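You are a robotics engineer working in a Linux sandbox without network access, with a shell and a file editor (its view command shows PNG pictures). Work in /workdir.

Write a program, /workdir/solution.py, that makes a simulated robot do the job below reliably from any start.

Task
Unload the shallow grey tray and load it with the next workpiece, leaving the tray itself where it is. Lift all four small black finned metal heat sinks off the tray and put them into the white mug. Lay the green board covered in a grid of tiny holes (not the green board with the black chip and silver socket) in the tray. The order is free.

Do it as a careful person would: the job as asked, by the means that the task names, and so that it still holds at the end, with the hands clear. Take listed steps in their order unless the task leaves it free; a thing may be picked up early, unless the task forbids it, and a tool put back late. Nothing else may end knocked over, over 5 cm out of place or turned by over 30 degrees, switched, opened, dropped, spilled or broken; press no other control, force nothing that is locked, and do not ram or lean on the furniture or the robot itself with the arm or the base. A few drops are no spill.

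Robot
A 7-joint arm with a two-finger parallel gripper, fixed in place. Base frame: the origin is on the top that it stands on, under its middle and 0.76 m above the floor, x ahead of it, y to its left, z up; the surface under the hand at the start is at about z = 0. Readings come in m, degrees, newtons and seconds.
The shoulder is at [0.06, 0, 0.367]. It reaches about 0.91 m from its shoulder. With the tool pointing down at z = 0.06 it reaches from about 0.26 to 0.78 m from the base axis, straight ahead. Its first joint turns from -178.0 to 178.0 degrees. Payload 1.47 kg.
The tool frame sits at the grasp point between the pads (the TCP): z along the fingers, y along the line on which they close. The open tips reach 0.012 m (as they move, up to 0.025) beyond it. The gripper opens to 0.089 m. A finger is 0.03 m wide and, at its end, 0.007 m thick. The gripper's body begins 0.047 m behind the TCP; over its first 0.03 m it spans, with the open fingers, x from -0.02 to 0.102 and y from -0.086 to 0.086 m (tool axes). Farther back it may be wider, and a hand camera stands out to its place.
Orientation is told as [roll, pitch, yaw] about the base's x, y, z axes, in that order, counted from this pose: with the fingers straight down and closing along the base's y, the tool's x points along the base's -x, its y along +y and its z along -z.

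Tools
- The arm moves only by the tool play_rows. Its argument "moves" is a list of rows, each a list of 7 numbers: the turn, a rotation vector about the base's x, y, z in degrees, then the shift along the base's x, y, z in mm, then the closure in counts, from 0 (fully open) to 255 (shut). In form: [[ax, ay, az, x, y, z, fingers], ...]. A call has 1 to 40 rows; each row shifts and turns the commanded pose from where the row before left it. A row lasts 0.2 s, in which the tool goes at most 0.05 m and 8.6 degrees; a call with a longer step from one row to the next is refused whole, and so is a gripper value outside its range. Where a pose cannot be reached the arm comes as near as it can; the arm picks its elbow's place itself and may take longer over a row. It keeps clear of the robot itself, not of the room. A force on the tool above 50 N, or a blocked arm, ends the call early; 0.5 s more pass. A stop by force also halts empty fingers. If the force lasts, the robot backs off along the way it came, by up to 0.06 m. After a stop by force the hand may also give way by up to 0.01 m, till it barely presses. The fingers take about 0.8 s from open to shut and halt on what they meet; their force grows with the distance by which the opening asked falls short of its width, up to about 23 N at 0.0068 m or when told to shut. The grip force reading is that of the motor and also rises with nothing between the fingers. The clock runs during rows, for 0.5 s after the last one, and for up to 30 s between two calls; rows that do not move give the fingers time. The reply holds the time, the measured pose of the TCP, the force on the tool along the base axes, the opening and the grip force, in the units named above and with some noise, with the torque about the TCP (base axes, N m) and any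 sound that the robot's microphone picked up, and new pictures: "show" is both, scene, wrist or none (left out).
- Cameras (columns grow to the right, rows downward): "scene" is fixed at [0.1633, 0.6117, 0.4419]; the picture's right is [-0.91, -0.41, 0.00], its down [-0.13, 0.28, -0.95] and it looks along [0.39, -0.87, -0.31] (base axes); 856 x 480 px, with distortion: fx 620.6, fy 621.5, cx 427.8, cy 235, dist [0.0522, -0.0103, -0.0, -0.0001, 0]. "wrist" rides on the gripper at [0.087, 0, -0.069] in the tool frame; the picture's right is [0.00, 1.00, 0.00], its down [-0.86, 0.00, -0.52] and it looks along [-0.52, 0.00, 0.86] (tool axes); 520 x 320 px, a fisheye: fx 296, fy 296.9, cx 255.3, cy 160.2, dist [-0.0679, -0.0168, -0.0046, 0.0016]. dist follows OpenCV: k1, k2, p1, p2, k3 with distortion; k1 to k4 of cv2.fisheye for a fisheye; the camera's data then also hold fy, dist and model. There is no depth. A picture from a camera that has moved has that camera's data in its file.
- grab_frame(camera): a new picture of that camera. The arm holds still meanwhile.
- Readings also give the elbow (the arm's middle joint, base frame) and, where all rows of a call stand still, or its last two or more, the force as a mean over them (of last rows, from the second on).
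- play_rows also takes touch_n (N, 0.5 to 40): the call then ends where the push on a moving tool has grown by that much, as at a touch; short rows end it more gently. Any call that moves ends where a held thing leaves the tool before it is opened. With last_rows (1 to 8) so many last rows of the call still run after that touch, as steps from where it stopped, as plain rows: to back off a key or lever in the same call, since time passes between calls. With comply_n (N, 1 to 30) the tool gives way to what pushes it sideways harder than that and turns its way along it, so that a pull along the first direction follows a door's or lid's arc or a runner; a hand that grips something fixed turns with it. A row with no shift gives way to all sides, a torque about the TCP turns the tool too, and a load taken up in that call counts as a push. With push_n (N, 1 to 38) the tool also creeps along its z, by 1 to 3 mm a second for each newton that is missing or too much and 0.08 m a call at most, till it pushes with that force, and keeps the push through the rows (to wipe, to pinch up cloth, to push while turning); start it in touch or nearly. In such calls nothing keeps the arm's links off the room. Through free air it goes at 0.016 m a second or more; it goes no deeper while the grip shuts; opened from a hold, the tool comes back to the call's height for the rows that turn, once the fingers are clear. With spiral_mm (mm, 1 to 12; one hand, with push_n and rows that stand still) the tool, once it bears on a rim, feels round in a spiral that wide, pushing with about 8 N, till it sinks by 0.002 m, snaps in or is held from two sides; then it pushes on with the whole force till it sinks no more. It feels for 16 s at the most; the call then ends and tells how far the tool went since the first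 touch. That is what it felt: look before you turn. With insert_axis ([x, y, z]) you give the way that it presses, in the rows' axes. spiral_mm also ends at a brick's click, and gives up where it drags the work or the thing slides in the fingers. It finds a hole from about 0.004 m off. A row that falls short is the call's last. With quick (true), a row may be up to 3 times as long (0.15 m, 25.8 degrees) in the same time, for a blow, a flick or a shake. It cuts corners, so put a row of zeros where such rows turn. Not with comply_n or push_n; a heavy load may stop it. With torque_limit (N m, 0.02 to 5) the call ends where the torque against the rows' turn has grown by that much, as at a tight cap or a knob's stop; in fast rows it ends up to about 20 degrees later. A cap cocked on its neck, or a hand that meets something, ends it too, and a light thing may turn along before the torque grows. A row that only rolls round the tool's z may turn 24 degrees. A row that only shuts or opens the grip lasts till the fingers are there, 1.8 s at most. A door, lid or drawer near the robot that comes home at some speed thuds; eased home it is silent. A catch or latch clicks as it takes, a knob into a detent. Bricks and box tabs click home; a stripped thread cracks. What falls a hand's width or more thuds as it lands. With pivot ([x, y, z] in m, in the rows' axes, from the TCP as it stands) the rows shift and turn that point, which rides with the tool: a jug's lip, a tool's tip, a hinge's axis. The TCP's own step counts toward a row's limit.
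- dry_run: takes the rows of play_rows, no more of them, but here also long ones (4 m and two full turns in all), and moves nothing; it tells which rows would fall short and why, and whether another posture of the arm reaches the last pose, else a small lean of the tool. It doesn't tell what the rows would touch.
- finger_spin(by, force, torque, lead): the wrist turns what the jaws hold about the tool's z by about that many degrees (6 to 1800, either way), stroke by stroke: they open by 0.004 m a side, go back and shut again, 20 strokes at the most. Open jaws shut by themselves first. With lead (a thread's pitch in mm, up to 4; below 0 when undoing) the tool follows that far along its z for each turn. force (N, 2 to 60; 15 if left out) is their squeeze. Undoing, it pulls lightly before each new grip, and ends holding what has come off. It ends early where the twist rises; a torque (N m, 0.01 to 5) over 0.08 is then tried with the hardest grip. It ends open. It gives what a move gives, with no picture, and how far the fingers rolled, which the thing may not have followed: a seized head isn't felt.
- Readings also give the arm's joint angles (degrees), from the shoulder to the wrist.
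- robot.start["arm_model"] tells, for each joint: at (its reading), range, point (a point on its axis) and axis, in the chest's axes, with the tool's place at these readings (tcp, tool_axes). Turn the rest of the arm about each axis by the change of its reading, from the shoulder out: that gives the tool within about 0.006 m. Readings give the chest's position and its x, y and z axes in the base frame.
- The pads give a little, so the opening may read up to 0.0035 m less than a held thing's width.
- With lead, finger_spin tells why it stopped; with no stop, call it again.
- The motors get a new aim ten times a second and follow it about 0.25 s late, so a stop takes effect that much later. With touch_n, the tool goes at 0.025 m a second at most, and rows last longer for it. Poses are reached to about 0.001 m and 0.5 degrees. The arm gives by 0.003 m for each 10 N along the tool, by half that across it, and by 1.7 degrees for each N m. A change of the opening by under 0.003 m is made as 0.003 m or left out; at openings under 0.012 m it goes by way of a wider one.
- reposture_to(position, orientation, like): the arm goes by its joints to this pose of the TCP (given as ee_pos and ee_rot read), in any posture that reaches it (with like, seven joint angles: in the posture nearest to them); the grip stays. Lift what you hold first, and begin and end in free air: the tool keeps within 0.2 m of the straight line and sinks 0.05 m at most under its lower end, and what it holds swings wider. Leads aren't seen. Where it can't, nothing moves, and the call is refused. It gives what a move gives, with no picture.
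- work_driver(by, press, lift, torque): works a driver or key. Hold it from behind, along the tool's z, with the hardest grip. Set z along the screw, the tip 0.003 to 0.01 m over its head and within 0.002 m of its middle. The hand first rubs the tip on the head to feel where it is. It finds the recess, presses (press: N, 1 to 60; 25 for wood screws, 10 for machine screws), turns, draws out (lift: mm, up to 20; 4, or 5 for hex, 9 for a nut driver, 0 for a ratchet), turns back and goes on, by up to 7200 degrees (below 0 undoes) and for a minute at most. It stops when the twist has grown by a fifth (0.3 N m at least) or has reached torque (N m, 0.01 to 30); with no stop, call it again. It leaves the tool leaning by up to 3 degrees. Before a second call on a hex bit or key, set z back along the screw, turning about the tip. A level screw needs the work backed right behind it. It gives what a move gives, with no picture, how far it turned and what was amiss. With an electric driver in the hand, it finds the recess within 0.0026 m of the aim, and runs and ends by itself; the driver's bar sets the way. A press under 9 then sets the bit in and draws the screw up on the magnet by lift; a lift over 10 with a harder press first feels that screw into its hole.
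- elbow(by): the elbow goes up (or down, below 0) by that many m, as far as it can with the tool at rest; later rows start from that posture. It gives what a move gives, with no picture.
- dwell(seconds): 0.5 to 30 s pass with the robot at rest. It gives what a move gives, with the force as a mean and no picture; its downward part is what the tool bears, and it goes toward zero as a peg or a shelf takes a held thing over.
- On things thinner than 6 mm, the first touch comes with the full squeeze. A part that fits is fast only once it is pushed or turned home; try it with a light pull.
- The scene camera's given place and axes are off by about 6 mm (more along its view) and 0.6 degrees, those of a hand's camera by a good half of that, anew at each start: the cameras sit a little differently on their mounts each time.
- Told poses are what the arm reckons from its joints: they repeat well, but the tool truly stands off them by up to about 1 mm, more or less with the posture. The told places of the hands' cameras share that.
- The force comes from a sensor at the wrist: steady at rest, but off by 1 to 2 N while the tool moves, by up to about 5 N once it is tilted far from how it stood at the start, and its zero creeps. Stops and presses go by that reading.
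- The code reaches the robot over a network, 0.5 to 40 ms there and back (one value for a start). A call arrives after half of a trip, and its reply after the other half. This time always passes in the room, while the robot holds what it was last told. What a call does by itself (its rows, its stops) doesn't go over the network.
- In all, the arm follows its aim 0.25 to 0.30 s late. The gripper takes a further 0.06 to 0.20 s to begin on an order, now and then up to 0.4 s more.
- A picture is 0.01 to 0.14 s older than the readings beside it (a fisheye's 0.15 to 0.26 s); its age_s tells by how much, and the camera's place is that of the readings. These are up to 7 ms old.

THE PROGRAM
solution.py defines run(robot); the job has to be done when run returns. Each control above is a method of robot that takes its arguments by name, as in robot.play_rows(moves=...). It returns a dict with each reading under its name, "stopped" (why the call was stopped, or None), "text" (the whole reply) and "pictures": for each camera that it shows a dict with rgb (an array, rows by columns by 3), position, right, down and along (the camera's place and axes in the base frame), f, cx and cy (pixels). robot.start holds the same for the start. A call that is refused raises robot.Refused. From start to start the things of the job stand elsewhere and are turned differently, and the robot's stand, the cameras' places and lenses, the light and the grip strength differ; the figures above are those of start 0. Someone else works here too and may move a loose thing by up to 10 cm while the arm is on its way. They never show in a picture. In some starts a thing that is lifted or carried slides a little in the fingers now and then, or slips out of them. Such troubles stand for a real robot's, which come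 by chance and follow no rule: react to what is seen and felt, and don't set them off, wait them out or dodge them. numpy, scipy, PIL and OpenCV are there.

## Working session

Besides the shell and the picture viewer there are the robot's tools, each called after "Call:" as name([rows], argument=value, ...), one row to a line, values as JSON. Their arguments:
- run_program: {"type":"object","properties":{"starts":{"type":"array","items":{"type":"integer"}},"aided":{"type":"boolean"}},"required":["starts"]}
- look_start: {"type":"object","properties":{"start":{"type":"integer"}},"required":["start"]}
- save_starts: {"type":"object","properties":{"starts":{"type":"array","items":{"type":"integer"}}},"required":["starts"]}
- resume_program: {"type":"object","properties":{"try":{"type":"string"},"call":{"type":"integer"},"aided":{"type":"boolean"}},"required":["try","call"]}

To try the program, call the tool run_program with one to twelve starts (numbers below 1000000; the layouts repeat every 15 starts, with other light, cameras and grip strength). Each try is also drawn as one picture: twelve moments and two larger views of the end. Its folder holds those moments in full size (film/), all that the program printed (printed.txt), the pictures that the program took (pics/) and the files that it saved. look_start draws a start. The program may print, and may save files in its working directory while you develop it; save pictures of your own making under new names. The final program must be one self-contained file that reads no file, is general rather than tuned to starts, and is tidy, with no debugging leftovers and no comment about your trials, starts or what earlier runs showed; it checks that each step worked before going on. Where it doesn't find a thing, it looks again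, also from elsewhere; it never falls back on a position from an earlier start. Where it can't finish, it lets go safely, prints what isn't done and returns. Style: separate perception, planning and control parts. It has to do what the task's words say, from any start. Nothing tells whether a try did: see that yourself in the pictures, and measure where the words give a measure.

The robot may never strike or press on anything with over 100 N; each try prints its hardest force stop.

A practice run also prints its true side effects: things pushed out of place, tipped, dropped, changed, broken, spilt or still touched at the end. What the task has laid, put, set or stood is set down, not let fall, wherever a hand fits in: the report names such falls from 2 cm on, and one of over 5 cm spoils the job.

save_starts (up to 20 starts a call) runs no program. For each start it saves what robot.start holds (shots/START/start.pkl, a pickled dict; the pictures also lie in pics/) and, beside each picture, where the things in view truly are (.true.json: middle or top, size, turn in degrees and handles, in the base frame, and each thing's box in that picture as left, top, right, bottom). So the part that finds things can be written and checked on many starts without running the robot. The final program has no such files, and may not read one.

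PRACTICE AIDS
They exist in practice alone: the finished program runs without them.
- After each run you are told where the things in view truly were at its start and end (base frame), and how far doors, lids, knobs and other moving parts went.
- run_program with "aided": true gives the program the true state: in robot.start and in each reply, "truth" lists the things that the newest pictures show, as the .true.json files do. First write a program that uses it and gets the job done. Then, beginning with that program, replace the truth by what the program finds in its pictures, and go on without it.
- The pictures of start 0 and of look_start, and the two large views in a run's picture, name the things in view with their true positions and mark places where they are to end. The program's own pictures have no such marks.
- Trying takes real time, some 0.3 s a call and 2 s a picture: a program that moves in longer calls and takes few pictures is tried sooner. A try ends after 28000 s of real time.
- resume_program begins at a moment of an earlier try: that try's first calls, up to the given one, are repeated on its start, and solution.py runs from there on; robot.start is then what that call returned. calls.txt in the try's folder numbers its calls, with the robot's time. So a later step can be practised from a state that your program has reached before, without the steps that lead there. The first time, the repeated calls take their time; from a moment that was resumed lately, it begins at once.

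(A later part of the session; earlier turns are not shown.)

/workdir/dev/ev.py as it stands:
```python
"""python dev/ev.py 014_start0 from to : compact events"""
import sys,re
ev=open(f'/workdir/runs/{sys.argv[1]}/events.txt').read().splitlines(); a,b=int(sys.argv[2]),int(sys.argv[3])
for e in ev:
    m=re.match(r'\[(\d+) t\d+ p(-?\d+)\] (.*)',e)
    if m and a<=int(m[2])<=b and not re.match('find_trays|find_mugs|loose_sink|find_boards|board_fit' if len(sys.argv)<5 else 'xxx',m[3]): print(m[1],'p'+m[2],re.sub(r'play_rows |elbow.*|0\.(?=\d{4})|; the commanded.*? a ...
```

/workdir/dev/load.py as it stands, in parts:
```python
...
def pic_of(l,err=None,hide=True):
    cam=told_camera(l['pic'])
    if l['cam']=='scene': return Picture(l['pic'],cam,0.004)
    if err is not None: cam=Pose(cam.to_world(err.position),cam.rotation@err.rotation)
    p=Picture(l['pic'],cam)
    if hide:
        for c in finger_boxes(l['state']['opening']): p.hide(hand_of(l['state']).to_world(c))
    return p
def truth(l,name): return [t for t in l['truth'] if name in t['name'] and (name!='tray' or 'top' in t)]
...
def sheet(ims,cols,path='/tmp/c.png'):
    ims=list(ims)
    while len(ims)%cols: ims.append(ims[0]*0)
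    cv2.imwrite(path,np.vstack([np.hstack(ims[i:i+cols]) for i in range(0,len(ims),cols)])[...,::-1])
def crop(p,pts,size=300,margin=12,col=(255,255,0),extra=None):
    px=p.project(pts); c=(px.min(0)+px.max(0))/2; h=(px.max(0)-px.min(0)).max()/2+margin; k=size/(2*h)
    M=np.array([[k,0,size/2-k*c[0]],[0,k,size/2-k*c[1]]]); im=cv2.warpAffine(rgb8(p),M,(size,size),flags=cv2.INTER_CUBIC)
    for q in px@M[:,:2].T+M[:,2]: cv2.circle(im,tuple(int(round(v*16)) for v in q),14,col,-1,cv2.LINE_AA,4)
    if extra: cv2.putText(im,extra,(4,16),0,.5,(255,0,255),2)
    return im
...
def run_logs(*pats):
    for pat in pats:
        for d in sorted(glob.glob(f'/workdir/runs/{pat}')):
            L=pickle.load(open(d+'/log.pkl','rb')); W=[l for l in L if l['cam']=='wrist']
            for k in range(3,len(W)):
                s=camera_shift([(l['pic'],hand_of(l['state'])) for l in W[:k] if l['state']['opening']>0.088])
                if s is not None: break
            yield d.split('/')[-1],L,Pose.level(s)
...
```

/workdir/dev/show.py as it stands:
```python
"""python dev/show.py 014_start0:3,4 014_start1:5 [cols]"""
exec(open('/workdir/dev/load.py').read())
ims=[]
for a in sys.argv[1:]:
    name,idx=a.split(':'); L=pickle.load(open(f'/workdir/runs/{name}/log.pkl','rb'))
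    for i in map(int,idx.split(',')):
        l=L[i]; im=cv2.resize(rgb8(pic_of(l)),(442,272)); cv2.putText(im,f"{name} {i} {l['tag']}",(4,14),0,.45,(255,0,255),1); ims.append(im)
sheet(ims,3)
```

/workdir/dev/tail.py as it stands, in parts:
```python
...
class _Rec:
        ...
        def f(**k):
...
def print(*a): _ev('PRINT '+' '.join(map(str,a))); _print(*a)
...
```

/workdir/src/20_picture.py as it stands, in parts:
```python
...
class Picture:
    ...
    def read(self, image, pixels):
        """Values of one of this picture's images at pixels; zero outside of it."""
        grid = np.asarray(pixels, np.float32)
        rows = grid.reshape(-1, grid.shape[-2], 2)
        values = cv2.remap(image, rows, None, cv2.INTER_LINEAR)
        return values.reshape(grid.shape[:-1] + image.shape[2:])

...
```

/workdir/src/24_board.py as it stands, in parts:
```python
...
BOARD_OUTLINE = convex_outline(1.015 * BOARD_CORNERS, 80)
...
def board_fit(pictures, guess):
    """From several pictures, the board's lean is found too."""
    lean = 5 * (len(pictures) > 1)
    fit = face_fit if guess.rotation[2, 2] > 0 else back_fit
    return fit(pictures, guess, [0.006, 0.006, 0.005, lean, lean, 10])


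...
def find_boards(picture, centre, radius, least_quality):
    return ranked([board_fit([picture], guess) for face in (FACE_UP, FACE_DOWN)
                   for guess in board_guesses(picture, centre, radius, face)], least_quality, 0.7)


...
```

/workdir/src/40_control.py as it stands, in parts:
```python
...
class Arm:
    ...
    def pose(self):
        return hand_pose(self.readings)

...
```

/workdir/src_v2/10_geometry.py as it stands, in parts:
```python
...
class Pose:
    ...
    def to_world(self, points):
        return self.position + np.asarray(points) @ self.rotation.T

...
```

Call:
run_program(starts=[50,75,61,62,63,64,90,66], aided=true)

```text
start 50: the program ran to its end; ended at 366 s after 254 calls; force stops 0; side effects: none; picture: runs/017_start50/film.png
truly, at the start (base frame, m): heat sink middle [0.309, 0.37, 0.012], turned -135.0 degrees; mug middle [0.611, 0.231, 0.048], turned 15.0 degrees; heat sink middle [0.334, 0.345, 0.012], turned -135.0 degrees; heat sink middle [0.359, 0.32, 0.012], turned -135.0 degrees; heat sink middle [0.384, 0.295, 0.012], turned -135.0 degrees; perforated prototyping board middle [0.613, 0.585, 0.013], turned -126.0 degrees; grey battery tray top [0.346, 0.332, 0.003], turned -45.0 degrees; notebook middle [0.594, 0.099, 0.565], turned -131.0 degrees; grey battery tray middle [0.346, 0.332, 0.006], turned -45.0 degrees; battery holder bag middle [0.496, 0.319, 0.008], turned 58.0 degrees; torch middle [0.403, -0.049, 0.58], turned -125.0 degrees; white mini breadboard middle [0.484, 0.425, 0.006], turned -131.0 degrees; lamp head middle [0.816, 0.354, 0.336], turned to -0.0 degrees (shut 0.0, open 50.0); blue case latch middle [0.448, 0.52, 0.036], turned to 24.0 degrees (shut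 0.0, open 168.0); 220 ohm resistor bag middle [0.605, 0.322, 0.02], turned -86.0 degrees; jumper wire bag middle [0.568, 0.43, 0.023], turned -128.0 degrees
truly, at the end (base frame, m): heat sink middle [0.593, 0.226, 0.063], turned -20.0 degrees; mug middle [0.611, 0.231, 0.048], turned 15.0 degrees; perforated prototyping board middle [0.353, 0.332, 0.011], turned -141.0 degrees; grey battery tray top [0.346, 0.332, 0.003], turned -45.0 degrees; grey battery tray middle [0.346, 0.332, 0.006], turned -45.0 degrees; battery holder bag middle [0.496, 0.319, 0.008], turned 58.0 degrees; white mini breadboard middle [0.484, 0.425, 0.006], turned -131.0 degrees; buzzer bag middle [0.456, 0.472, 0.006], turned -42.0 degrees; blue case latch middle [0.448, 0.52, 0.036], turned to 24.0 degrees (shut 0.0, open 168.0); clear parts case middle [0.493, 0.473, 0.019], turned -128.0 degrees; tilt sensor bag middle [0.504, 0.499, 0.004], turned 131.0 degrees; jumper wire bag middle [0.568, 0.43, 0.023], turned -128.0 degrees; push button bag middle [0.504, 0.53, 0.006], turned -6.0 degrees; usb lead bag middle [0.593, 0.414, 0.027], turned -128.0 degrees; parts case lid middle [0.592, 0.408, 0.015], turned to 191.4 degrees (shut 0.0, open 194.0); micro servo bag middle [0.594, 0.448, 0.032], turned -46.0 degrees
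truly, parts that move: lamp head turns from 0 (shut) to 50 (open) degrees: -0 at the start, -0 to -0 on the way, -0 at the end; blue case latch turns from 0 (shut) to 168 (open) degrees: 24 at the start, 24 to 24 on the way, 24 at the end; parts case lid turns from 0 (shut) to 194 (open) degrees: 191.4 at the start, 191.4 to 191.4 on the way, 191.4 at the end; laptop lid turns from 0 (shut) to 125 (open) degrees: 106 at the start, 106 to 106 on the way, 106 at the end; brown box flap turns from 0 (shut) to 150 (open) degrees: -0 at the start, -0 to -0 on the way, -0 at the end
Setback: it slipped out of the fingers.
Setback: the heat sink is no longer where it was seen.
Setback: it slipped out of the fingers.
Setback: it slipped out of the fingers.

start 75: the program ran to its end; ended at 423 s after 280 calls; force stops 0; side effects: none; picture: runs/017_start75/film.png
truly, at the start (base frame, m): heat sink middle [0.43, 0.043, 0.012], turned 180.0 degrees; mug middle [0.545, -0.269, 0.048], turned -30.0 degrees; heat sink middle [0.43, 0.008, 0.012], turned 180.0 degrees; heat sink middle [0.43, -0.028, 0.012], turned 180.0 degrees; heat sink middle [0.438, -0.069, 0.012], turned 176.0 degrees; perforated prototyping board middle [0.797, -0.021, 0.013], turned -172.0 degrees; grey battery tray top [0.43, -0.01, 0.003], turned -90.0 degrees; battery holder bag middle [0.526, -0.125, 0.008], turned 13.0 degrees; laptop lid middle [0.293, -0.397, 0.138], turned to 106.0 degrees (shut 0.0, open 125.0); grey battery tray middle [0.43, -0.01, 0.006], turned -90.0 degrees; 220 ohm resistor bag middle [0.605, -0.2, 0.02], turned -131.0 degrees; black laptop middle [0.301, -0.242, 0.011], turned -134.0 degrees; 1 kilohm resistor bag middle [0.622, -0.202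, 0.017], turned -90.0 degrees; usb lead bag middle [0.662, -0.127, 0.027], turned -173.0 degrees; white mini breadboard middle [0.593, -0.043, 0.006], turned -177.0 degrees; led bag middle [0.614, -0.229, 0.008], turned -180.0 degrees
truly, at the end (base frame, m): mug middle [0.545, -0.269, 0.048], turned -30.0 degrees; perforated prototyping board middle [0.422, -0.011, 0.011], turned 179.0 degrees; grey battery tray top [0.422, -0.008, 0.003], turned -91.0 degrees; grey battery tray middle [0.422, -0.008, 0.006], turned -91.0 degrees; battery holder bag middle [0.526, -0.123, 0.008], turned 12.0 degrees; white mini breadboard middle [0.595, -0.045, 0.006], turned -175.0 degrees; buzzer bag middle [0.608, 0.009, 0.006], turned -86.0 degrees; blue case latch middle [0.636, 0.05, 0.036], turned to 24.0 degrees (shut 0.0, open 168.0); clear parts case middle [0.635, -0.015, 0.019], turned -173.0 degrees; tilt sensor bag middle [0.661, -0.005, 0.004], turned 87.0 degrees; jumper wire bag middle [0.66, -0.102, 0.022], turned -171.0 degrees; push button bag middle [0.683, 0.018, 0.006], turned -50.0 degrees; parts case lid middle [0.66, -0.131, 0.015], turned to 191.4 degrees (shut 0.0, open 194.0); usb lead bag middle [0.666, -0.132, 0.026], turned -170.0 degrees; 220 ohm resistor bag middle [0.608, -0.202, 0.02], turned -132.0 degrees; micro servo bag middle [0.691, -0.106, 0.031], turned -89.0 degrees
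truly, parts that move: laptop lid turns from 0 (shut) to 125 (open) degrees: 106 at the start, 106 to 106 on the way, 106 at the end; blue case latch turns from 0 (shut) to 168 (open) degrees: 24 at the start, 24 to 24 on the way, 24 at the end; parts case lid turns from 0 (shut) to 194 (open) degrees: 191.4 at the start, 191.4 to 191.4 on the way, 191.4 at the end; brown box flap turns from 0 (shut) to 150 (open) degrees: -0 at the start, -0 to -0 on the way, -0 at the end
Setback: it slipped out of the fingers.
Setback: it slipped out of the fingers.
Setback: the grasp missed.
Setback: the grasp missed.
Setback: it slipped out of the fingers.

start 61: the program ran to its end; ended at 409 s after 267 calls; force stops 0; side effects: none; picture: runs/017_start61/film.png
truly, at the start (base frame, m): heat sink middle [0.309, 0.37, 0.012], turned -135.0 degrees; mug middle [0.611, 0.231, 0.048], turned 15.0 degrees; heat sink middle [0.334, 0.345, 0.012], turned -135.0 degrees; heat sink middle [0.359, 0.32, 0.012], turned -135.0 degrees; heat sink middle [0.384, 0.295, 0.012], turned -135.0 degrees; perforated prototyping board middle [0.613, 0.585, 0.013], turned -126.0 degrees; grey battery tray top [0.346, 0.332, 0.003], turned -45.0 degrees; grey battery tray middle [0.346, 0.332, 0.006], turned -45.0 degrees; blue case latch middle [0.448, 0.52, 0.036], turned to 24.0 degrees (shut 0.0, open 168.0); buzzer bag middle [0.456, 0.472, 0.006], turned -42.0 degrees; white mini breadboard middle [0.484, 0.425, 0.006], turned -131.0 degrees; battery holder bag middle [0.496, 0.319, 0.008], turned 58.0 degrees; clear parts case middle [0.493, 0.473, 0.019], turned -128.0 degrees; tilt sensor bag middle [0.504, 0.499, 0.004], turned 131.0 degrees; jumper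 wire bag middle [0.568, 0.43, 0.023], turned -128.0 degrees; push button bag middle [0.504, 0.53, 0.006], turned -6.0 degrees
truly, at the end (base frame, m): mug middle [0.611, 0.232, 0.048], turned 14.0 degrees; perforated prototyping board middle [0.347, 0.331, 0.011], turned -135.0 degrees; grey battery tray top [0.348, 0.334, 0.003], turned -45.0 degrees; grey battery tray middle [0.348, 0.334, 0.006], turned -45.0 degrees; battery holder bag middle [0.494, 0.321, 0.008], turned 59.0 degrees; white mini breadboard middle [0.483, 0.428, 0.006], turned -133.0 degrees; buzzer bag middle [0.46, 0.482, 0.006], turned -51.0 degrees; blue case latch middle [0.448, 0.523, 0.036], turned to 24.0 degrees (shut 0.0, open 168.0); clear parts case middle [0.491, 0.475, 0.019], turned -129.0 degrees; jumper wire bag middle [0.567, 0.431, 0.023], turned -129.0 degrees; tilt sensor bag middle [0.505, 0.502, 0.004], turned 129.0 degrees; usb lead bag middle [0.591, 0.414, 0.026], turned -128.0 degrees; parts case lid middle [0.589, 0.408, 0.015], turned to 191.4 degrees (shut 0.0, open 194.0); push button bag middle [0.504, 0.533, 0.006], turned -6.0 degrees; micro servo bag middle [0.593, 0.449, 0.032], turned -47.0 degrees; 220 ohm resistor bag middle [0.608, 0.33, 0.019], turned -74.0 degrees
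truly, parts that move: blue case latch turns from 0 (shut) to 168 (open) degrees: 24 at the start, 24 to 24 on the way, 24 at the end; parts case lid turns from 0 (shut) to 194 (open) degrees: 191.4 at the start, 191.4 to 191.4 on the way, 191.4 at the end; brown box flap turns from 0 (shut) to 150 (open) degrees: -0 at the start, -0 to -0 on the way, -0 at the end
Setback: it slipped out of the fingers.
Setback: the grasp missed.
Setback: the grasp missed.
Setback: it slipped out of the fingers.
Setback: it slipped out of the fingers.

start 62: the program ran to its end; ended at 598 s after 429 calls; force stops 0; side effects: none; picture: runs/017_start62/film.png
truly, at the start (base frame, m): heat sink middle [0.53, 0.043, 0.012], turned 180.0 degrees; mug middle [0.645, -0.269, 0.048], turned -30.0 degrees; heat sink middle [0.53, 0.008, 0.012], turned 180.0 degrees; heat sink middle [0.53, -0.028, 0.012], turned 180.0 degrees; heat sink middle [0.53, -0.063, 0.012], turned 180.0 degrees; perforated prototyping board middle [0.897, -0.021, 0.013], turned -172.0 degrees; grey battery tray top [0.53, -0.01, 0.003], turned -90.0 degrees; laptop lid middle [0.393, -0.397, 0.138], turned to 106.0 degrees (shut 0.0, open 125.0); black laptop middle [0.401, -0.242, 0.011], turned -134.0 degrees; grey battery tray middle [0.53, -0.01, 0.006], turned -90.0 degrees; enter key middle [0.279, -0.247, 0.022], slid to -0.0 (shut 0.0, open 0.002); battery holder bag middle [0.626, -0.125, 0.008], turned 13.0 degrees; laptop power button middle [0.264, -0.33, 0.022], slid to -0.0 (shut 0.0, open 0.002); 220 ohm resistor bag middle [0.705, -0.2, 0.02], turned -131.0 degrees; charger barrel plug middle [0.617, -0.333, 0.005], turned 178.0 degrees; white mini breadboard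 middle [0.693, -0.043, 0.006], turned -177.0 degrees
truly, at the end (base frame, m): heat sink middle [0.637, -0.266, 0.015], turned 30.0 degrees; mug middle [0.645, -0.269, 0.048], turned -30.0 degrees; heat sink middle [0.532, 0.009, 0.012], turned -179.0 degrees; heat sink middle [0.533, -0.026, 0.012], turned -179.0 degrees; heat sink middle [0.592, -0.194, 0.008], turned -173.0 degrees; perforated prototyping board middle [0.897, -0.021, 0.013], turned -172.0 degrees; grey battery tray top [0.533, -0.009, 0.003], turned -89.0 degrees; battery holder bag middle [0.632, -0.123, 0.008], turned 13.0 degrees; 220 ohm resistor bag middle [0.705, -0.2, 0.02], turned -131.0 degrees; black laptop middle [0.401, -0.242, 0.011], turned -134.0 degrees; 1 kilohm resistor bag middle [0.722, -0.202, 0.017], turned -90.0 degrees; led bag middle [0.714, -0.229, 0.008], turned -180.0 degrees; grey battery tray middle [0.533, -0.009, 0.006], turned -89.0 degrees; usb lead bag middle [0.762, -0.128, 0.027], turned -173.0 degrees; white mini breadboard middle [0.693, -0.043, 0.006], turned -177.0 degrees; parts case lid middle [0.756, -0.131, 0.015], turned to 191.4 degrees (shut 0.0, open 194.0)
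truly, parts that move: laptop lid turns from 0 (shut) to 125 (open) degrees: 106 at the start, 106 to 106 on the way, 106 at the end; enter key slides from 0 (shut) to 2 (open) mm: -0 at the start, -0 to -0 on the way, -0 at the end; laptop power button slides from 0 (shut) to 2 (open) mm: -0 at the start, -0 to -0 on the way, -0 at the end; blue case latch turns from 0 (shut) to 168 (open) degrees: 24 at the start, 24 to 24 on the way, 24 at the end; parts case lid turns from 0 (shut) to 194 (open) degrees: 191.4 at the start, 191.4 to 191.4 on the way, 191.4 at the end
Setback: it slipped out of the fingers.
Setback: the grasp missed.
Setback: it slipped out of the fingers.
Setback: it slipped out of the fingers.
Setback: the grasp missed.
Setback: the grasp missed.
Setback: the grasp missed.
Setback: the grasp missed.
Setback: the grasp missed.
Setback: the grasp missed.
Setback: the grasp missed.
Setback: the grasp missed.
Setback: the grasp missed.
Setback: the grasp missed.
Setback: the grasp missed.
Setback: the grasp missed.
Setback: the grasp missed.
Setback: the grasp missed.
Not done: only 0 heat sinks are known to be in the mug.
Not done: the perforated board is not in the tray.

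start 63: the program ran to its end; ended at 344 s after 225 calls; force stops 0; side effects: none; picture: runs/017_start63/film.png
truly, at the start (base frame, m): heat sink middle [0.309, 0.37, 0.012], turned -135.0 degrees; mug middle [0.611, 0.231, 0.048], turned 15.0 degrees; heat sink middle [0.334, 0.345, 0.012], turned -135.0 degrees; heat sink middle [0.359, 0.32, 0.012], turned -135.0 degrees; heat sink middle [0.384, 0.295, 0.012], turned -135.0 degrees; perforated prototyping board middle [0.614, 0.585, 0.013], turned -126.0 degrees; grey battery tray top [0.346, 0.332, 0.003], turned -45.0 degrees; laptop lid middle [0.523, -0.038, 0.138], turned to 106.0 degrees (shut 0.0, open 125.0); black laptop middle [0.419, 0.077, 0.011], turned -89.0 degrees; enter key middle [0.337, -0.013, 0.022], slid to -0.0 (shut 0.0, open 0.002); laptop power button middle [0.384, -0.082, 0.022], slid to -0.0 (shut 0.0, open 0.002)
truly, at the end (base frame, m): heat sink middle [0.608, 0.211, 0.059], turned -132.0 degrees; mug middle [0.611, 0.231, 0.048], turned 15.0 degrees; perforated prototyping board middle [0.343, 0.335, 0.011], turned -117.0 degrees; grey battery tray top [0.342, 0.338, 0.003], turned -45.0 degrees; grey battery tray middle [0.342, 0.338, 0.006], turned -45.0 degrees; white mini breadboard middle [0.485, 0.424, 0.006], turned -132.0 degrees; battery holder bag middle [0.499, 0.321, 0.008], turned 56.0 degrees; buzzer bag middle [0.456, 0.472, 0.006], turned -42.0 degrees; blue case latch middle [0.449, 0.52, 0.036], turned to 24.0 degrees (shut 0.0, open 168.0); clear parts case middle [0.493, 0.473, 0.019], turned -128.0 degrees; tilt sensor bag middle [0.504, 0.499, 0.004], turned 131.0 degrees; jumper wire bag middle [0.569, 0.43, 0.023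], turned -128.0 degrees; push button bag middle [0.504, 0.53, 0.006], turned -6.0 degrees; usb lead bag middle [0.593, 0.413, 0.027], turned -128.0 degrees; parts case lid middle [0.592, 0.407, 0.015], turned to 191.4 degrees (shut 0.0, open 194.0); micro servo bag middle [0.594, 0.448, 0.032], turned -46.0 degrees
truly, parts that move: laptop lid turns from 0 (shut) to 125 (open) degrees: 106 at the start, 106 to 106 on the way, 106 at the end; enter key slides from 0 (shut) to 2 (open) mm: -0 at the start, -0 to -0 on the way, -0 at the end; laptop power button slides from 0 (shut) to 2 (open) mm: -0 at the start, -0 to -0 on the way, -0 at the end; blue case latch turns from 0 (shut) to 168 (open) degrees: 24 at the start, 24 to 24 on the way, 24 at the end; parts case lid turns from 0 (shut) to 194 (open) degrees: 191.4 at the start, 191.4 to 191.4 on the way, 191.4 at the end; brown box flap turns from 0 (shut) to 150 (open) degrees: -0 at the start, -0 to -0 on the way, -0 at the end
Setback: it slipped out of the fingers.
Setback: it slipped out of the fingers.
Setback: the grasp missed.
Setback: it slipped out of the fingers.

start 64: the program ran to its end; ended at 305 s after 201 calls; force stops 0; side effects: none; picture: runs/017_start64/film.png
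truly, at the start (base frame, m): heat sink middle [0.53, 0.043, 0.012], turned -180.0 degrees; mug middle [0.646, -0.269, 0.048], turned -30.0 degrees; heat sink middle [0.53, 0.008, 0.012], turned -180.0 degrees; heat sink middle [0.53, -0.028, 0.012], turned -180.0 degrees; heat sink middle [0.53, -0.063, 0.012], turned -180.0 degrees; perforated prototyping board middle [0.897, -0.02, 0.013], turned -171.0 degrees; grey battery tray top [0.53, -0.01, 0.003], turned -90.0 degrees
truly, at the end (base frame, m): mug middle [0.645, -0.269, 0.048], turned -30.0 degrees; heat sink middle [0.63, -0.261, 0.063], turned 178.0 degrees; perforated prototyping board middle [0.528, -0.012, 0.011], turned -176.0 degrees; grey battery tray top [0.53, -0.01, 0.003], turned -90.0 degrees; grey battery tray middle [0.53, -0.01, 0.006], turned -90.0 degrees; battery holder bag middle [0.627, -0.126, 0.008], turned 12.0 degrees; white mini breadboard middle [0.693, -0.042, 0.006], turned -177.0 degrees; buzzer bag middle [0.706, 0.011, 0.006], turned -87.0 degrees; blue case latch middle [0.735, 0.051, 0.036], turned to 24.0 degrees (shut 0.0, open 168.0); clear parts case middle [0.733, -0.014, 0.019], turned -173.0 degrees; jumper wire bag middle [0.756, -0.098, 0.023], turned -173.0 degrees; tilt sensor bag middle [0.759, -0.004, 0.004], turned 86.0 degrees; usb lead bag middle [0.762, -0.127, 0.027], turned -173.0 degrees; push button bag middle [0.782, 0.018, 0.006], turned -51.0 degrees; parts case lid middle [0.756, -0.13, 0.015], turned to 191.4 degrees (shut 0.0, open 194.0); 220 ohm resistor bag middle [0.706, -0.2, 0.02], turned -131.0 degrees
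truly, parts that move: blue case latch turns from 0 (shut) to 168 (open) degrees: 24 at the start, 24 to 24 on the way, 24 at the end; parts case lid turns from 0 (shut) to 194 (open) degrees: 191.4 at the start, 191.4 to 191.4 on the way, 191.4 at the end; brown box flap turns from 0 (shut) to 150 (open) degrees: -0 at the start, -0 to -0 on the way, -0 at the end
Setback: it slipped out of the fingers.
Setback: the heat sink is no longer where it was seen.
Setback: it slipped out of the fingers.
Setback: it slipped out of the fingers.

start 90: the program ran to its end; ended at 1204 s after 830 calls; force stops 0; side effects: none; picture: runs/017_start90/film.png
truly, at the start (base frame, m): heat sink middle [0.43, 0.043, 0.012], turned 180.0 degrees; mug middle [0.545, -0.269, 0.048], turned -30.0 degrees; heat sink middle [0.43, 0.008, 0.012], turned 180.0 degrees; heat sink middle [0.43, -0.028, 0.012], turned 180.0 degrees; heat sink middle [0.438, -0.069, 0.012], turned 176.0 degrees; perforated prototyping board middle [0.797, -0.021, 0.013], turned -172.0 degrees; grey battery tray top [0.43, -0.01, 0.003], turned -90.0 degrees; grey battery tray middle [0.43, -0.01, 0.006], turned -90.0 degrees; blue case latch middle [0.635, 0.05, 0.036], turned to 24.0 degrees (shut 0.0, open 168.0); buzzer bag middle [0.606, 0.011, 0.006], turned -87.0 degrees; white mini breadboard middle [0.593, -0.043, 0.006], turned -177.0 degrees; clear parts case middle [0.633, -0.014, 0.019], turned -173.0 degrees; tilt sensor bag middle [0.659, -0.004, 0.004], turned 86.0 degrees; push button bag middle [0.682, 0.018, 0.006], turned -51.0 degrees; battery holder bag middle [0.526, -0.125, 0.008], turned 13.0 degrees; jumper wire bag middle [0.656, -0.098, 0.023],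 turned -173.0 degrees
truly, at the end (base frame, m): mug middle [0.545, -0.269, 0.048], turned -30.0 degrees; perforated prototyping board middle [0.508, -0.004, 0.026], turned -7.0 degrees; grey battery tray top [0.43, -0.01, 0.003], turned -90.0 degrees; grey battery tray middle [0.43, -0.01, 0.006], turned -90.0 degrees; battery holder bag middle [0.526, -0.125, 0.008], turned 13.0 degrees; white mini breadboard middle [0.593, -0.043, 0.006], turned -177.0 degrees; buzzer bag middle [0.606, 0.011, 0.006], turned -87.0 degrees; black laptop middle [0.301, -0.242, 0.011], turned -134.0 degrees; blue case latch middle [0.635, 0.05, 0.036], turned to 24.0 degrees (shut 0.0, open 168.0); clear parts case middle [0.633, -0.014, 0.019], turned -173.0 degrees; tilt sensor bag middle [0.659, -0.004, 0.004], turned 86.0 degrees; enter key middle [0.179, -0.247, 0.022], slid to -0.0 (shut 0.0, open 0.002); jumper wire bag middle [0.656, -0.098, 0.023], turned -173.0 degrees; push button bag middle [0.682, 0.018, 0.006], turned -51.0 degrees; 220 ohm resistor bag middle [0.605, -0.2, 0.02], turned -131.0 degrees; usb lead bag middle [0.662, -0.128, 0.027], turned -173.0 degrees
truly, parts that move: blue case latch turns from 0 (shut) to 168 (open) degrees: 24 at the start, 24 to 24 on the way, 24 at the end; parts case lid turns from 0 (shut) to 194 (open) degrees: 191.4 at the start, 191.4 to 191.4 on the way, 191.4 at the end; enter key slides from 0 (shut) to 2 (open) mm: -0 at the start, -0 to -0 on the way, -0 at the end; laptop lid turns from 0 (shut) to 125 (open) degrees: 106 at the start, 106 to 106 on the way, 106 at the end; brown box flap turns from 0 (shut) to 150 (open) degrees: -0 at the start, -0 to -0 on the way, -0 at the end
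Setback: it slipped out of the fingers.
Setback: it slipped out of the fingers.
Setback: it slipped out of the fingers.
Setback: the perforated board was not found.
Setback: it lies out of reach.
Setback: the perforated board was not found.
Setback: the perforated board was not found.
Setback: it lies out of reach.
Setback: the perforated board was not found.
Setback: the perforated board was not found.
Not done: the perforated board is not in the tray.

start 66: the program ran to its end; ended at 346 s after 229 calls; force stops 0; side effects: none; picture: runs/017_start66/film.png
truly, at the start (base frame, m): heat sink middle [0.53, 0.043, 0.012], turned -180.0 degrees; mug middle [0.646, -0.269, 0.048], turned -30.0 degrees; heat sink middle [0.53, 0.008, 0.012], turned -180.0 degrees; heat sink middle [0.53, -0.028, 0.012], turned -180.0 degrees; heat sink middle [0.53, -0.063, 0.012], turned -180.0 degrees; perforated prototyping board middle [0.897, -0.02, 0.013], turned -171.0 degrees; grey battery tray top [0.53, -0.01, 0.003], turned -90.0 degrees; grey battery tray middle [0.53, -0.01, 0.006], turned -90.0 degrees
truly, at the end (base frame, m): mug middle [0.646, -0.269, 0.048], turned -30.0 degrees; perforated prototyping board middle [0.529, -0.012, 0.011], turned 179.0 degrees; grey battery tray top [0.53, -0.01, 0.003], turned -90.0 degrees; grey battery tray middle [0.53, -0.01, 0.006], turned -90.0 degrees; battery holder bag middle [0.63, -0.121, 0.008], turned 13.0 degrees; white mini breadboard middle [0.693, -0.042, 0.006], turned -176.0 degrees; buzzer bag middle [0.706, 0.011, 0.006], turned -87.0 degrees; blue case latch middle [0.735, 0.051, 0.036], turned to 24.0 degrees (shut 0.0, open 168.0); clear parts case middle [0.733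, -0.014, 0.019], turned -173.0 degrees; jumper wire bag middle [0.756, -0.098, 0.023], turned -173.0 degrees; tilt sensor bag middle [0.759, -0.004, 0.004], turned 86.0 degrees; usb lead bag middle [0.762, -0.127, 0.027], turned -173.0 degrees; push button bag middle [0.782, 0.018, 0.006], turned -51.0 degrees; parts case lid middle [0.756, -0.13, 0.015], turned to 191.4 degrees (shut 0.0, open 194.0); micro servo bag middle [0.787, -0.103, 0.032], turned -91.0 degrees; 220 ohm resistor bag middle [0.679, -0.222, 0.015], turned -150.0 degrees
truly, parts that move: blue case latch turns from 0 (shut) to 168 (open) degrees: 24 at the start, 24 to 24 on the way, 24 at the end; parts case lid turns from 0 (shut) to 194 (open) degrees: 191.4 at the start, 191.4 to 191.4 on the way, 191.4 at the end; brown box flap turns from 0 (shut) to 150 (open) degrees: -0 at the start, -0 to -0 on the way, -0 at the end
Setback: it slipped out of the fingers.
Setback: it slipped out of the fingers.
Setback: it slipped out of the fingers.
```

```bash
cd /workdir && python dev/ev.py 017_start62 6 40 | grep -v "darkened\|sinks_on\|reposture" | cut -c1-135 | head -64
```

```text
20 p6 sink_seen_again -> P(5301,0473,0115 y-1 t0)
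21 p6 feel -> 0011
22 p6 grip -> True o=0.023
25 p6 INJECTED the held thing left the tool at [ 0.594 -0.126  0.155] o=0.0 
25 p6 PRINT Setback: it slipped out of the fingers.
39 p10 search_sinks -> [[P(5304,-0265,0137 y0 t0) P(5314,-0617,0087 y91 t0) P(5094,-0978,0114 y4 t0) P(5315,0056,0067 y-22 t90)] arr]
39 p10 untried -> G(P(5304,-0265,0390 y0 t0) o0.033 c3.18)
44 p10 feel -> 0011
46 p11 sink_seen_again -> P(5311,-0284,0137 y-0 t0)
47 p11 stopped in row 11: the force on the tool changed by as much as was ask at [ 0.53  -0.029  0.045] o=0326 
47 p11 feel -> 0058
48 p11 grip -> False o=0.0
50 p11 PRINT Setback: the grasp missed.
65 p15 search_sinks -> [[P(5313,-0255,0134 y0 t0) P(5095,-0980,0110 y-176 t0) P(5308,-0600,0130 y-0 t0) P(5327,0053,0049 y-59 t90)] arr
65 p15 untried -> G(P(5095,-0980,0360 y94 t0) o0.037 c3.45)
70 p15 feel -> 0005
72 p16 sink_seen_again -> P(5091,-0999,0110 y-177 t0)
73 p16 feel -> 0005
74 p16 grip -> True o=0227
84 p18 stopped in row 7: the held thing left the tool [ 0.63  -0.258  0.113] o=0.0 
84 p18 PRINT Setback: it slipped out of the fingers.
100 p22 search_sinks -> [[P(5326,0112,0123 y1 t0) P(5339,-0232,0110 y-180 t0) P(5343,-0592,0154 y-179 t0)] arr]
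100 p22 untried -> G(P(5343,-0592,0405 y91 t0) o0.037 c-0.23)
105 p22 feel -> 0002
107 p23 sink_seen_again -> P(5342,-0575,0154 y-178 t0)
108 p23 feel -> 0003
109 p23 grip -> True o=0.023
112 p23 INJECTED the held thing left the tool at [ 0.607 -0.208  0.155] o=0.0 
112 p23 PRINT Setback: it slipped out of the fingers.
126 p27 search_sinks -> [[P(5928,-1926,0100 y6 t0)] arr]
126 p27 untried -> G(P(5919,-1849,0336 y96 t22) o0.037 c8.46)
129 p27 feel -> 0010
131 p28 sink_seen_again -> P(5922,-1909,0100 y7 t0)
132 p28 stopped in row 6: the force on the tool changed by as much as was aske at [ 0.591 -0.179  0.049] o=0365 
132 p28 feel -> 0169
133 p28 PRINT Setback: the grasp missed.
148 p32 search_sinks -> [[P(5928,-1922,0100 y6 t0)] arr]
148 p32 untried -> G(P(5857,-1902,0328 y-16 t22) o0.046 c10.75)
153 p32 feel -> 0007
155 p33 sink_seen_again -> P(5926,-1949,0100 y7 t0)
156 p33 stopped in row 7: the force on the tool changed by as much as was aske at [ 0.58  -0.19   0.048] o=0454 
156 p33 feel -> 0168
157 p33 PRINT Setback: the grasp missed.
172 p37 search_sinks -> [[P(5926,-1926,0100 y7 t0)] arr]
172 p37 untried -> G(P(5917,-1850,0336 y-83 t22) o0.037 c11.08)
175 p37 feel -> 0007
177 p38 sink_seen_again -> P(5911,-1945,0100 y7 t0)
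178 p38 stopped in row 7: the force on the tool changed by as much as was aske at [ 0.59  -0.179  0.049] o=0371 
178 p38 feel -> 0169
179 p38 PRINT Setback: the grasp missed.
```

```bash
cd /workdir && python dev/show.py 017_start62:8,11,25,28,33,38; python - <<'EOF'
exec(open('/workdir/dev/load.py').read())
L=pickle.load(open('/workdir/runs/017_start62/log.pkl','rb'))
for i in (8,11,25): print(i,[(t['centre'],t['yaw'],t['tilt']) for t in truth(L[i],'sink')])
print([ (t['name'],t['centre'],t.get('size')) for t in L[25]['truth'] if 'bag' in t['name'] or 'laptop' in t['name']][:4])
EOF
```

```text
8 [([0.509, -0.1, 0.008], 4.0, 180), ([0.53, 0.008, 0.012], 180.0, 0), ([0.53, -0.028, 0.012], 180.0, 0), ([0.53, -0.063, 0.012], 180.0, 0)]
11 [([0.509, -0.1, 0.008], 4.0, 180), ([0.53, 0.008, 0.012], 180.0, 0), ([0.53, -0.028, 0.012], 180.0, 0), ([0.53, -0.063, 0.012], 180.0, 0)]
25 [([0.637, -0.266, 0.015], 30.0, 180), ([0.532, 0.009, 0.012], -179.0, 0), ([0.533, -0.026, 0.012], -179.0, 0), ([0.592, -0.194, 0.008], -173.0, 0)]
[('battery holder bag', [0.632, -0.123, 0.008], [0.085, 0.119, 0.017]), ('220 ohm resistor bag', [0.705, -0.2, 0.02], [0.069, 0.08, 0.003]), ('1 kilohm resistor bag', [0.722, -0.202, 0.017], [0.065, 0.078, 0.003]), ('led bag', [0.714, -0.229, 0.008], [0.062, 0.057, 0.016])]
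```

View /tmp/c.png

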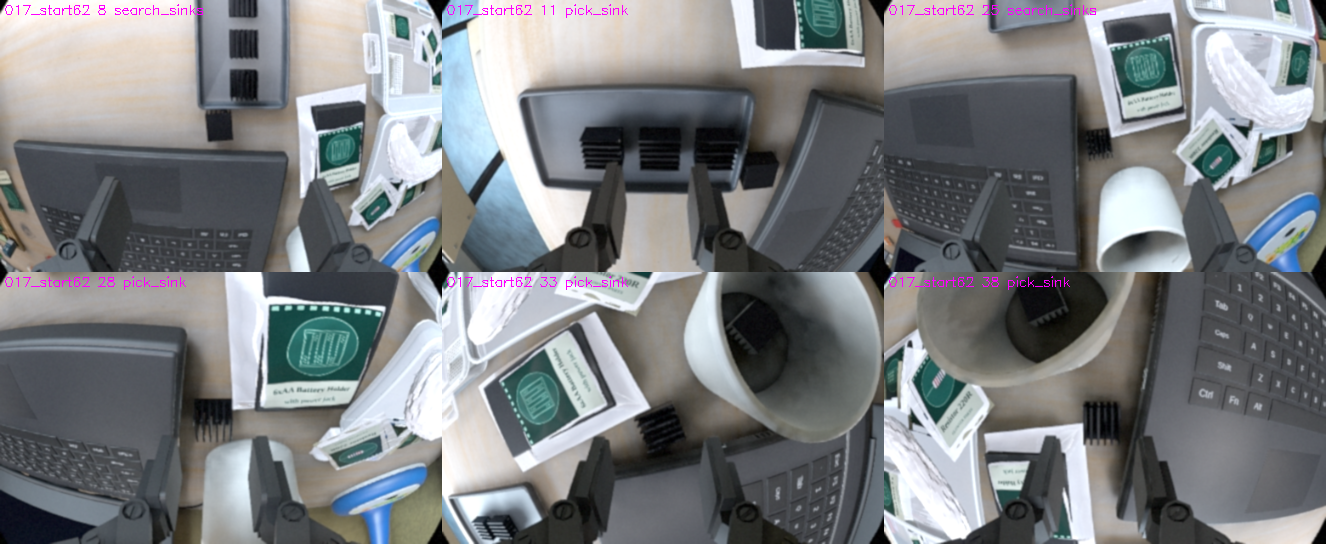

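```bash
cd /workdir && python dev/ev.py 017_start90 38 110 | grep "locate_board\|PRINT\|untried" | cut -c1-135 | head; python - <<'EOF'
exec(open('/workdir/dev/load.py').read())
L=pickle.load(open('/workdir/runs/017_start90/log.pkl','rb'))
print(truth(L[-1],'perforated')); print([(i,l['tag']) for i,l in enumerate(L)][38:52])
EOF
python dev/show.py 017_start90:42,43,44,47,48,49
```

```text
199 p43 locate_board -> [P(7974,-0215,0114 y8 t3) [pic pic pic]]
199 p43 untried -> G(P(7744,-0390,0374 y103 t1) o0.014 c1.35)
202 p44 untried -> G(P(7745,-0388,0378 y104 t2) o0.014 c1.36)
212 p45 PRINT Setback: it slipped out of the fingers.
321 p76 PRINT Setback: the perforated board was not found.
380 p93 locate_board -> [P(9238,-1339,0082 y1 t3) [pic pic pic]]
380 p93 PRINT Setback: it lies out of reach.
[{'name': 'perforated prototyping board', 'centre': [0.508, -0.004, 0.026], 'size': [0.054, 0.064, 0.013], 'yaw': -7.0, 'tilt': 98, 'foot_top_z': [-0.001, 0.054]}]
[(38, 'look_at_tray'), (39, 'look_at_tray'), (40, 'locate_board'), (41, 'locate_board'), (42, 'survey'), (43, 'survey'), (44, 'pick_board'), (45, 'pick_board'), (46, 'look_at_tray'), (47, 'locate_board'), (48, 'locate_board'), (49, 'survey'), (50, 'survey'), (51, 'locate_board')]
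```

View /tmp/c.png

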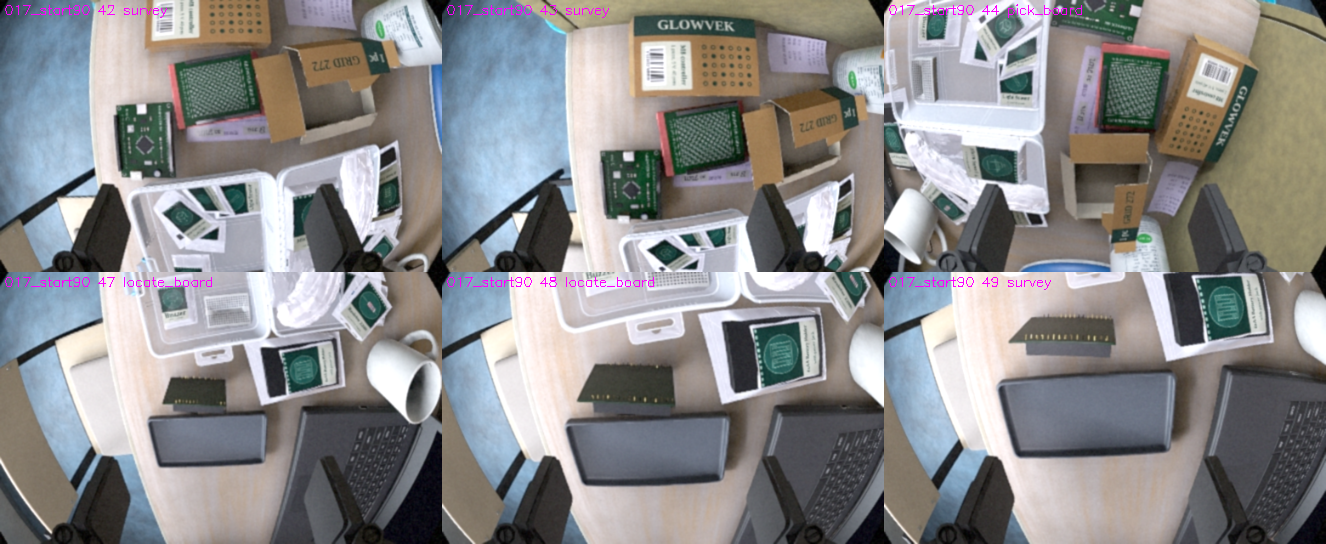

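```bash
cd /workdir && python dev/ev.py 017_start90 93 93 all | cut -c1-120 | head -5; python - <<'EOF'
exec(open('/workdir/dev/load.py').read())
import re
for name,L,err in run_logs('017_start90'):
    P=[pic_of(L[i],err) for i in (91,92,93)]; spot=np.array([0.92,-0.13,0.012])
    fs=sorted([board_fit(P,b) for p in P for b in find_boards(p,spot,0.06,0.5)[:2]],key=lambda f:-f.quality)
    print([(round(float(f.quality),2),round(float(f.visible),2),int(np.sign(f.pose.rotation[2,2]))) for f in fs])
    sheet([crop(p,fs[0].pose.to_world(BOARD_OUTLINE(np.array([0,0,1.]))[0]),size=260,margin=40) for p in P],3)
Q={}
for d in sorted(glob.glob('/workdir/runs/01[5-7]_start*')):
    ev=open(d+'/events.txt').read().splitlines()
    for k in ('mug_fit','tray_fit'):
        Q.setdefault(k,[]).extend(float(re.findall(r' q(\d\.\d+)',e)[0]) for e in ev if k+' ->' in e)
    for k in ('find_trays','find_mugs'):
        Q.setdefault(k+' empty',[]).extend((d[14:],e.split(']')[0]) for e in ev if k+' -> []' in e and '016_start50' not in d)
for k,v in Q.items(): print(k,sorted(v)[:10],len(v))
EOF
```

```text
380 p93 find_boards -> [P(8601,0127,0172 y88 t0) P(8643,-0485,0020 y93 t0) P(8817,-1399,-0209 y93 t0)]
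380 p93 board_fit -> F(P(8602,0108,0252 y90 t13) q0.63 v0.88)
380 p93 board_fit -> F(P(8619,-0406,0326 y90 t27) q0.57 v0.87)
380 p93 find_boards -> [P(8617,0121,0193 y89 t0) P(8870,-1372,-0213 y94 t0) P(8086,0391,0174 y89 t0) P(7134,0384,0184 y1
380 p93 board_fit -> F(P(8602,0108,0251 y90 t13) q0.63 v0.87)
[(0.69, 0.6, -1), (0.58, 0.77, -1), (0.57, 0.87, 1), (0.57, 0.87, 1), (0.56, 0.86, 1)]
mug_fit [0.64, 0.7, 0.73, 0.74, 0.75, 0.76, 0.76, 0.77, 0.79, 0.79] 108
tray_fit [0.75, 0.79, 0.81, 0.83, 0.85, 0.88, 0.88, 0.89, 0.89, 0.9] 25
find_trays empty [('015_start1', '[148 t212 p30')] 1
find_mugs empty [('015_start20', '[12 t14 p4'), ('015_start25', '[12 t16 p4'), ('015_start45', '[12 t16 p4'), ('016_start46', '[12 t14 p4'), ('017_start66', '[12 t15 p4')] 5
```

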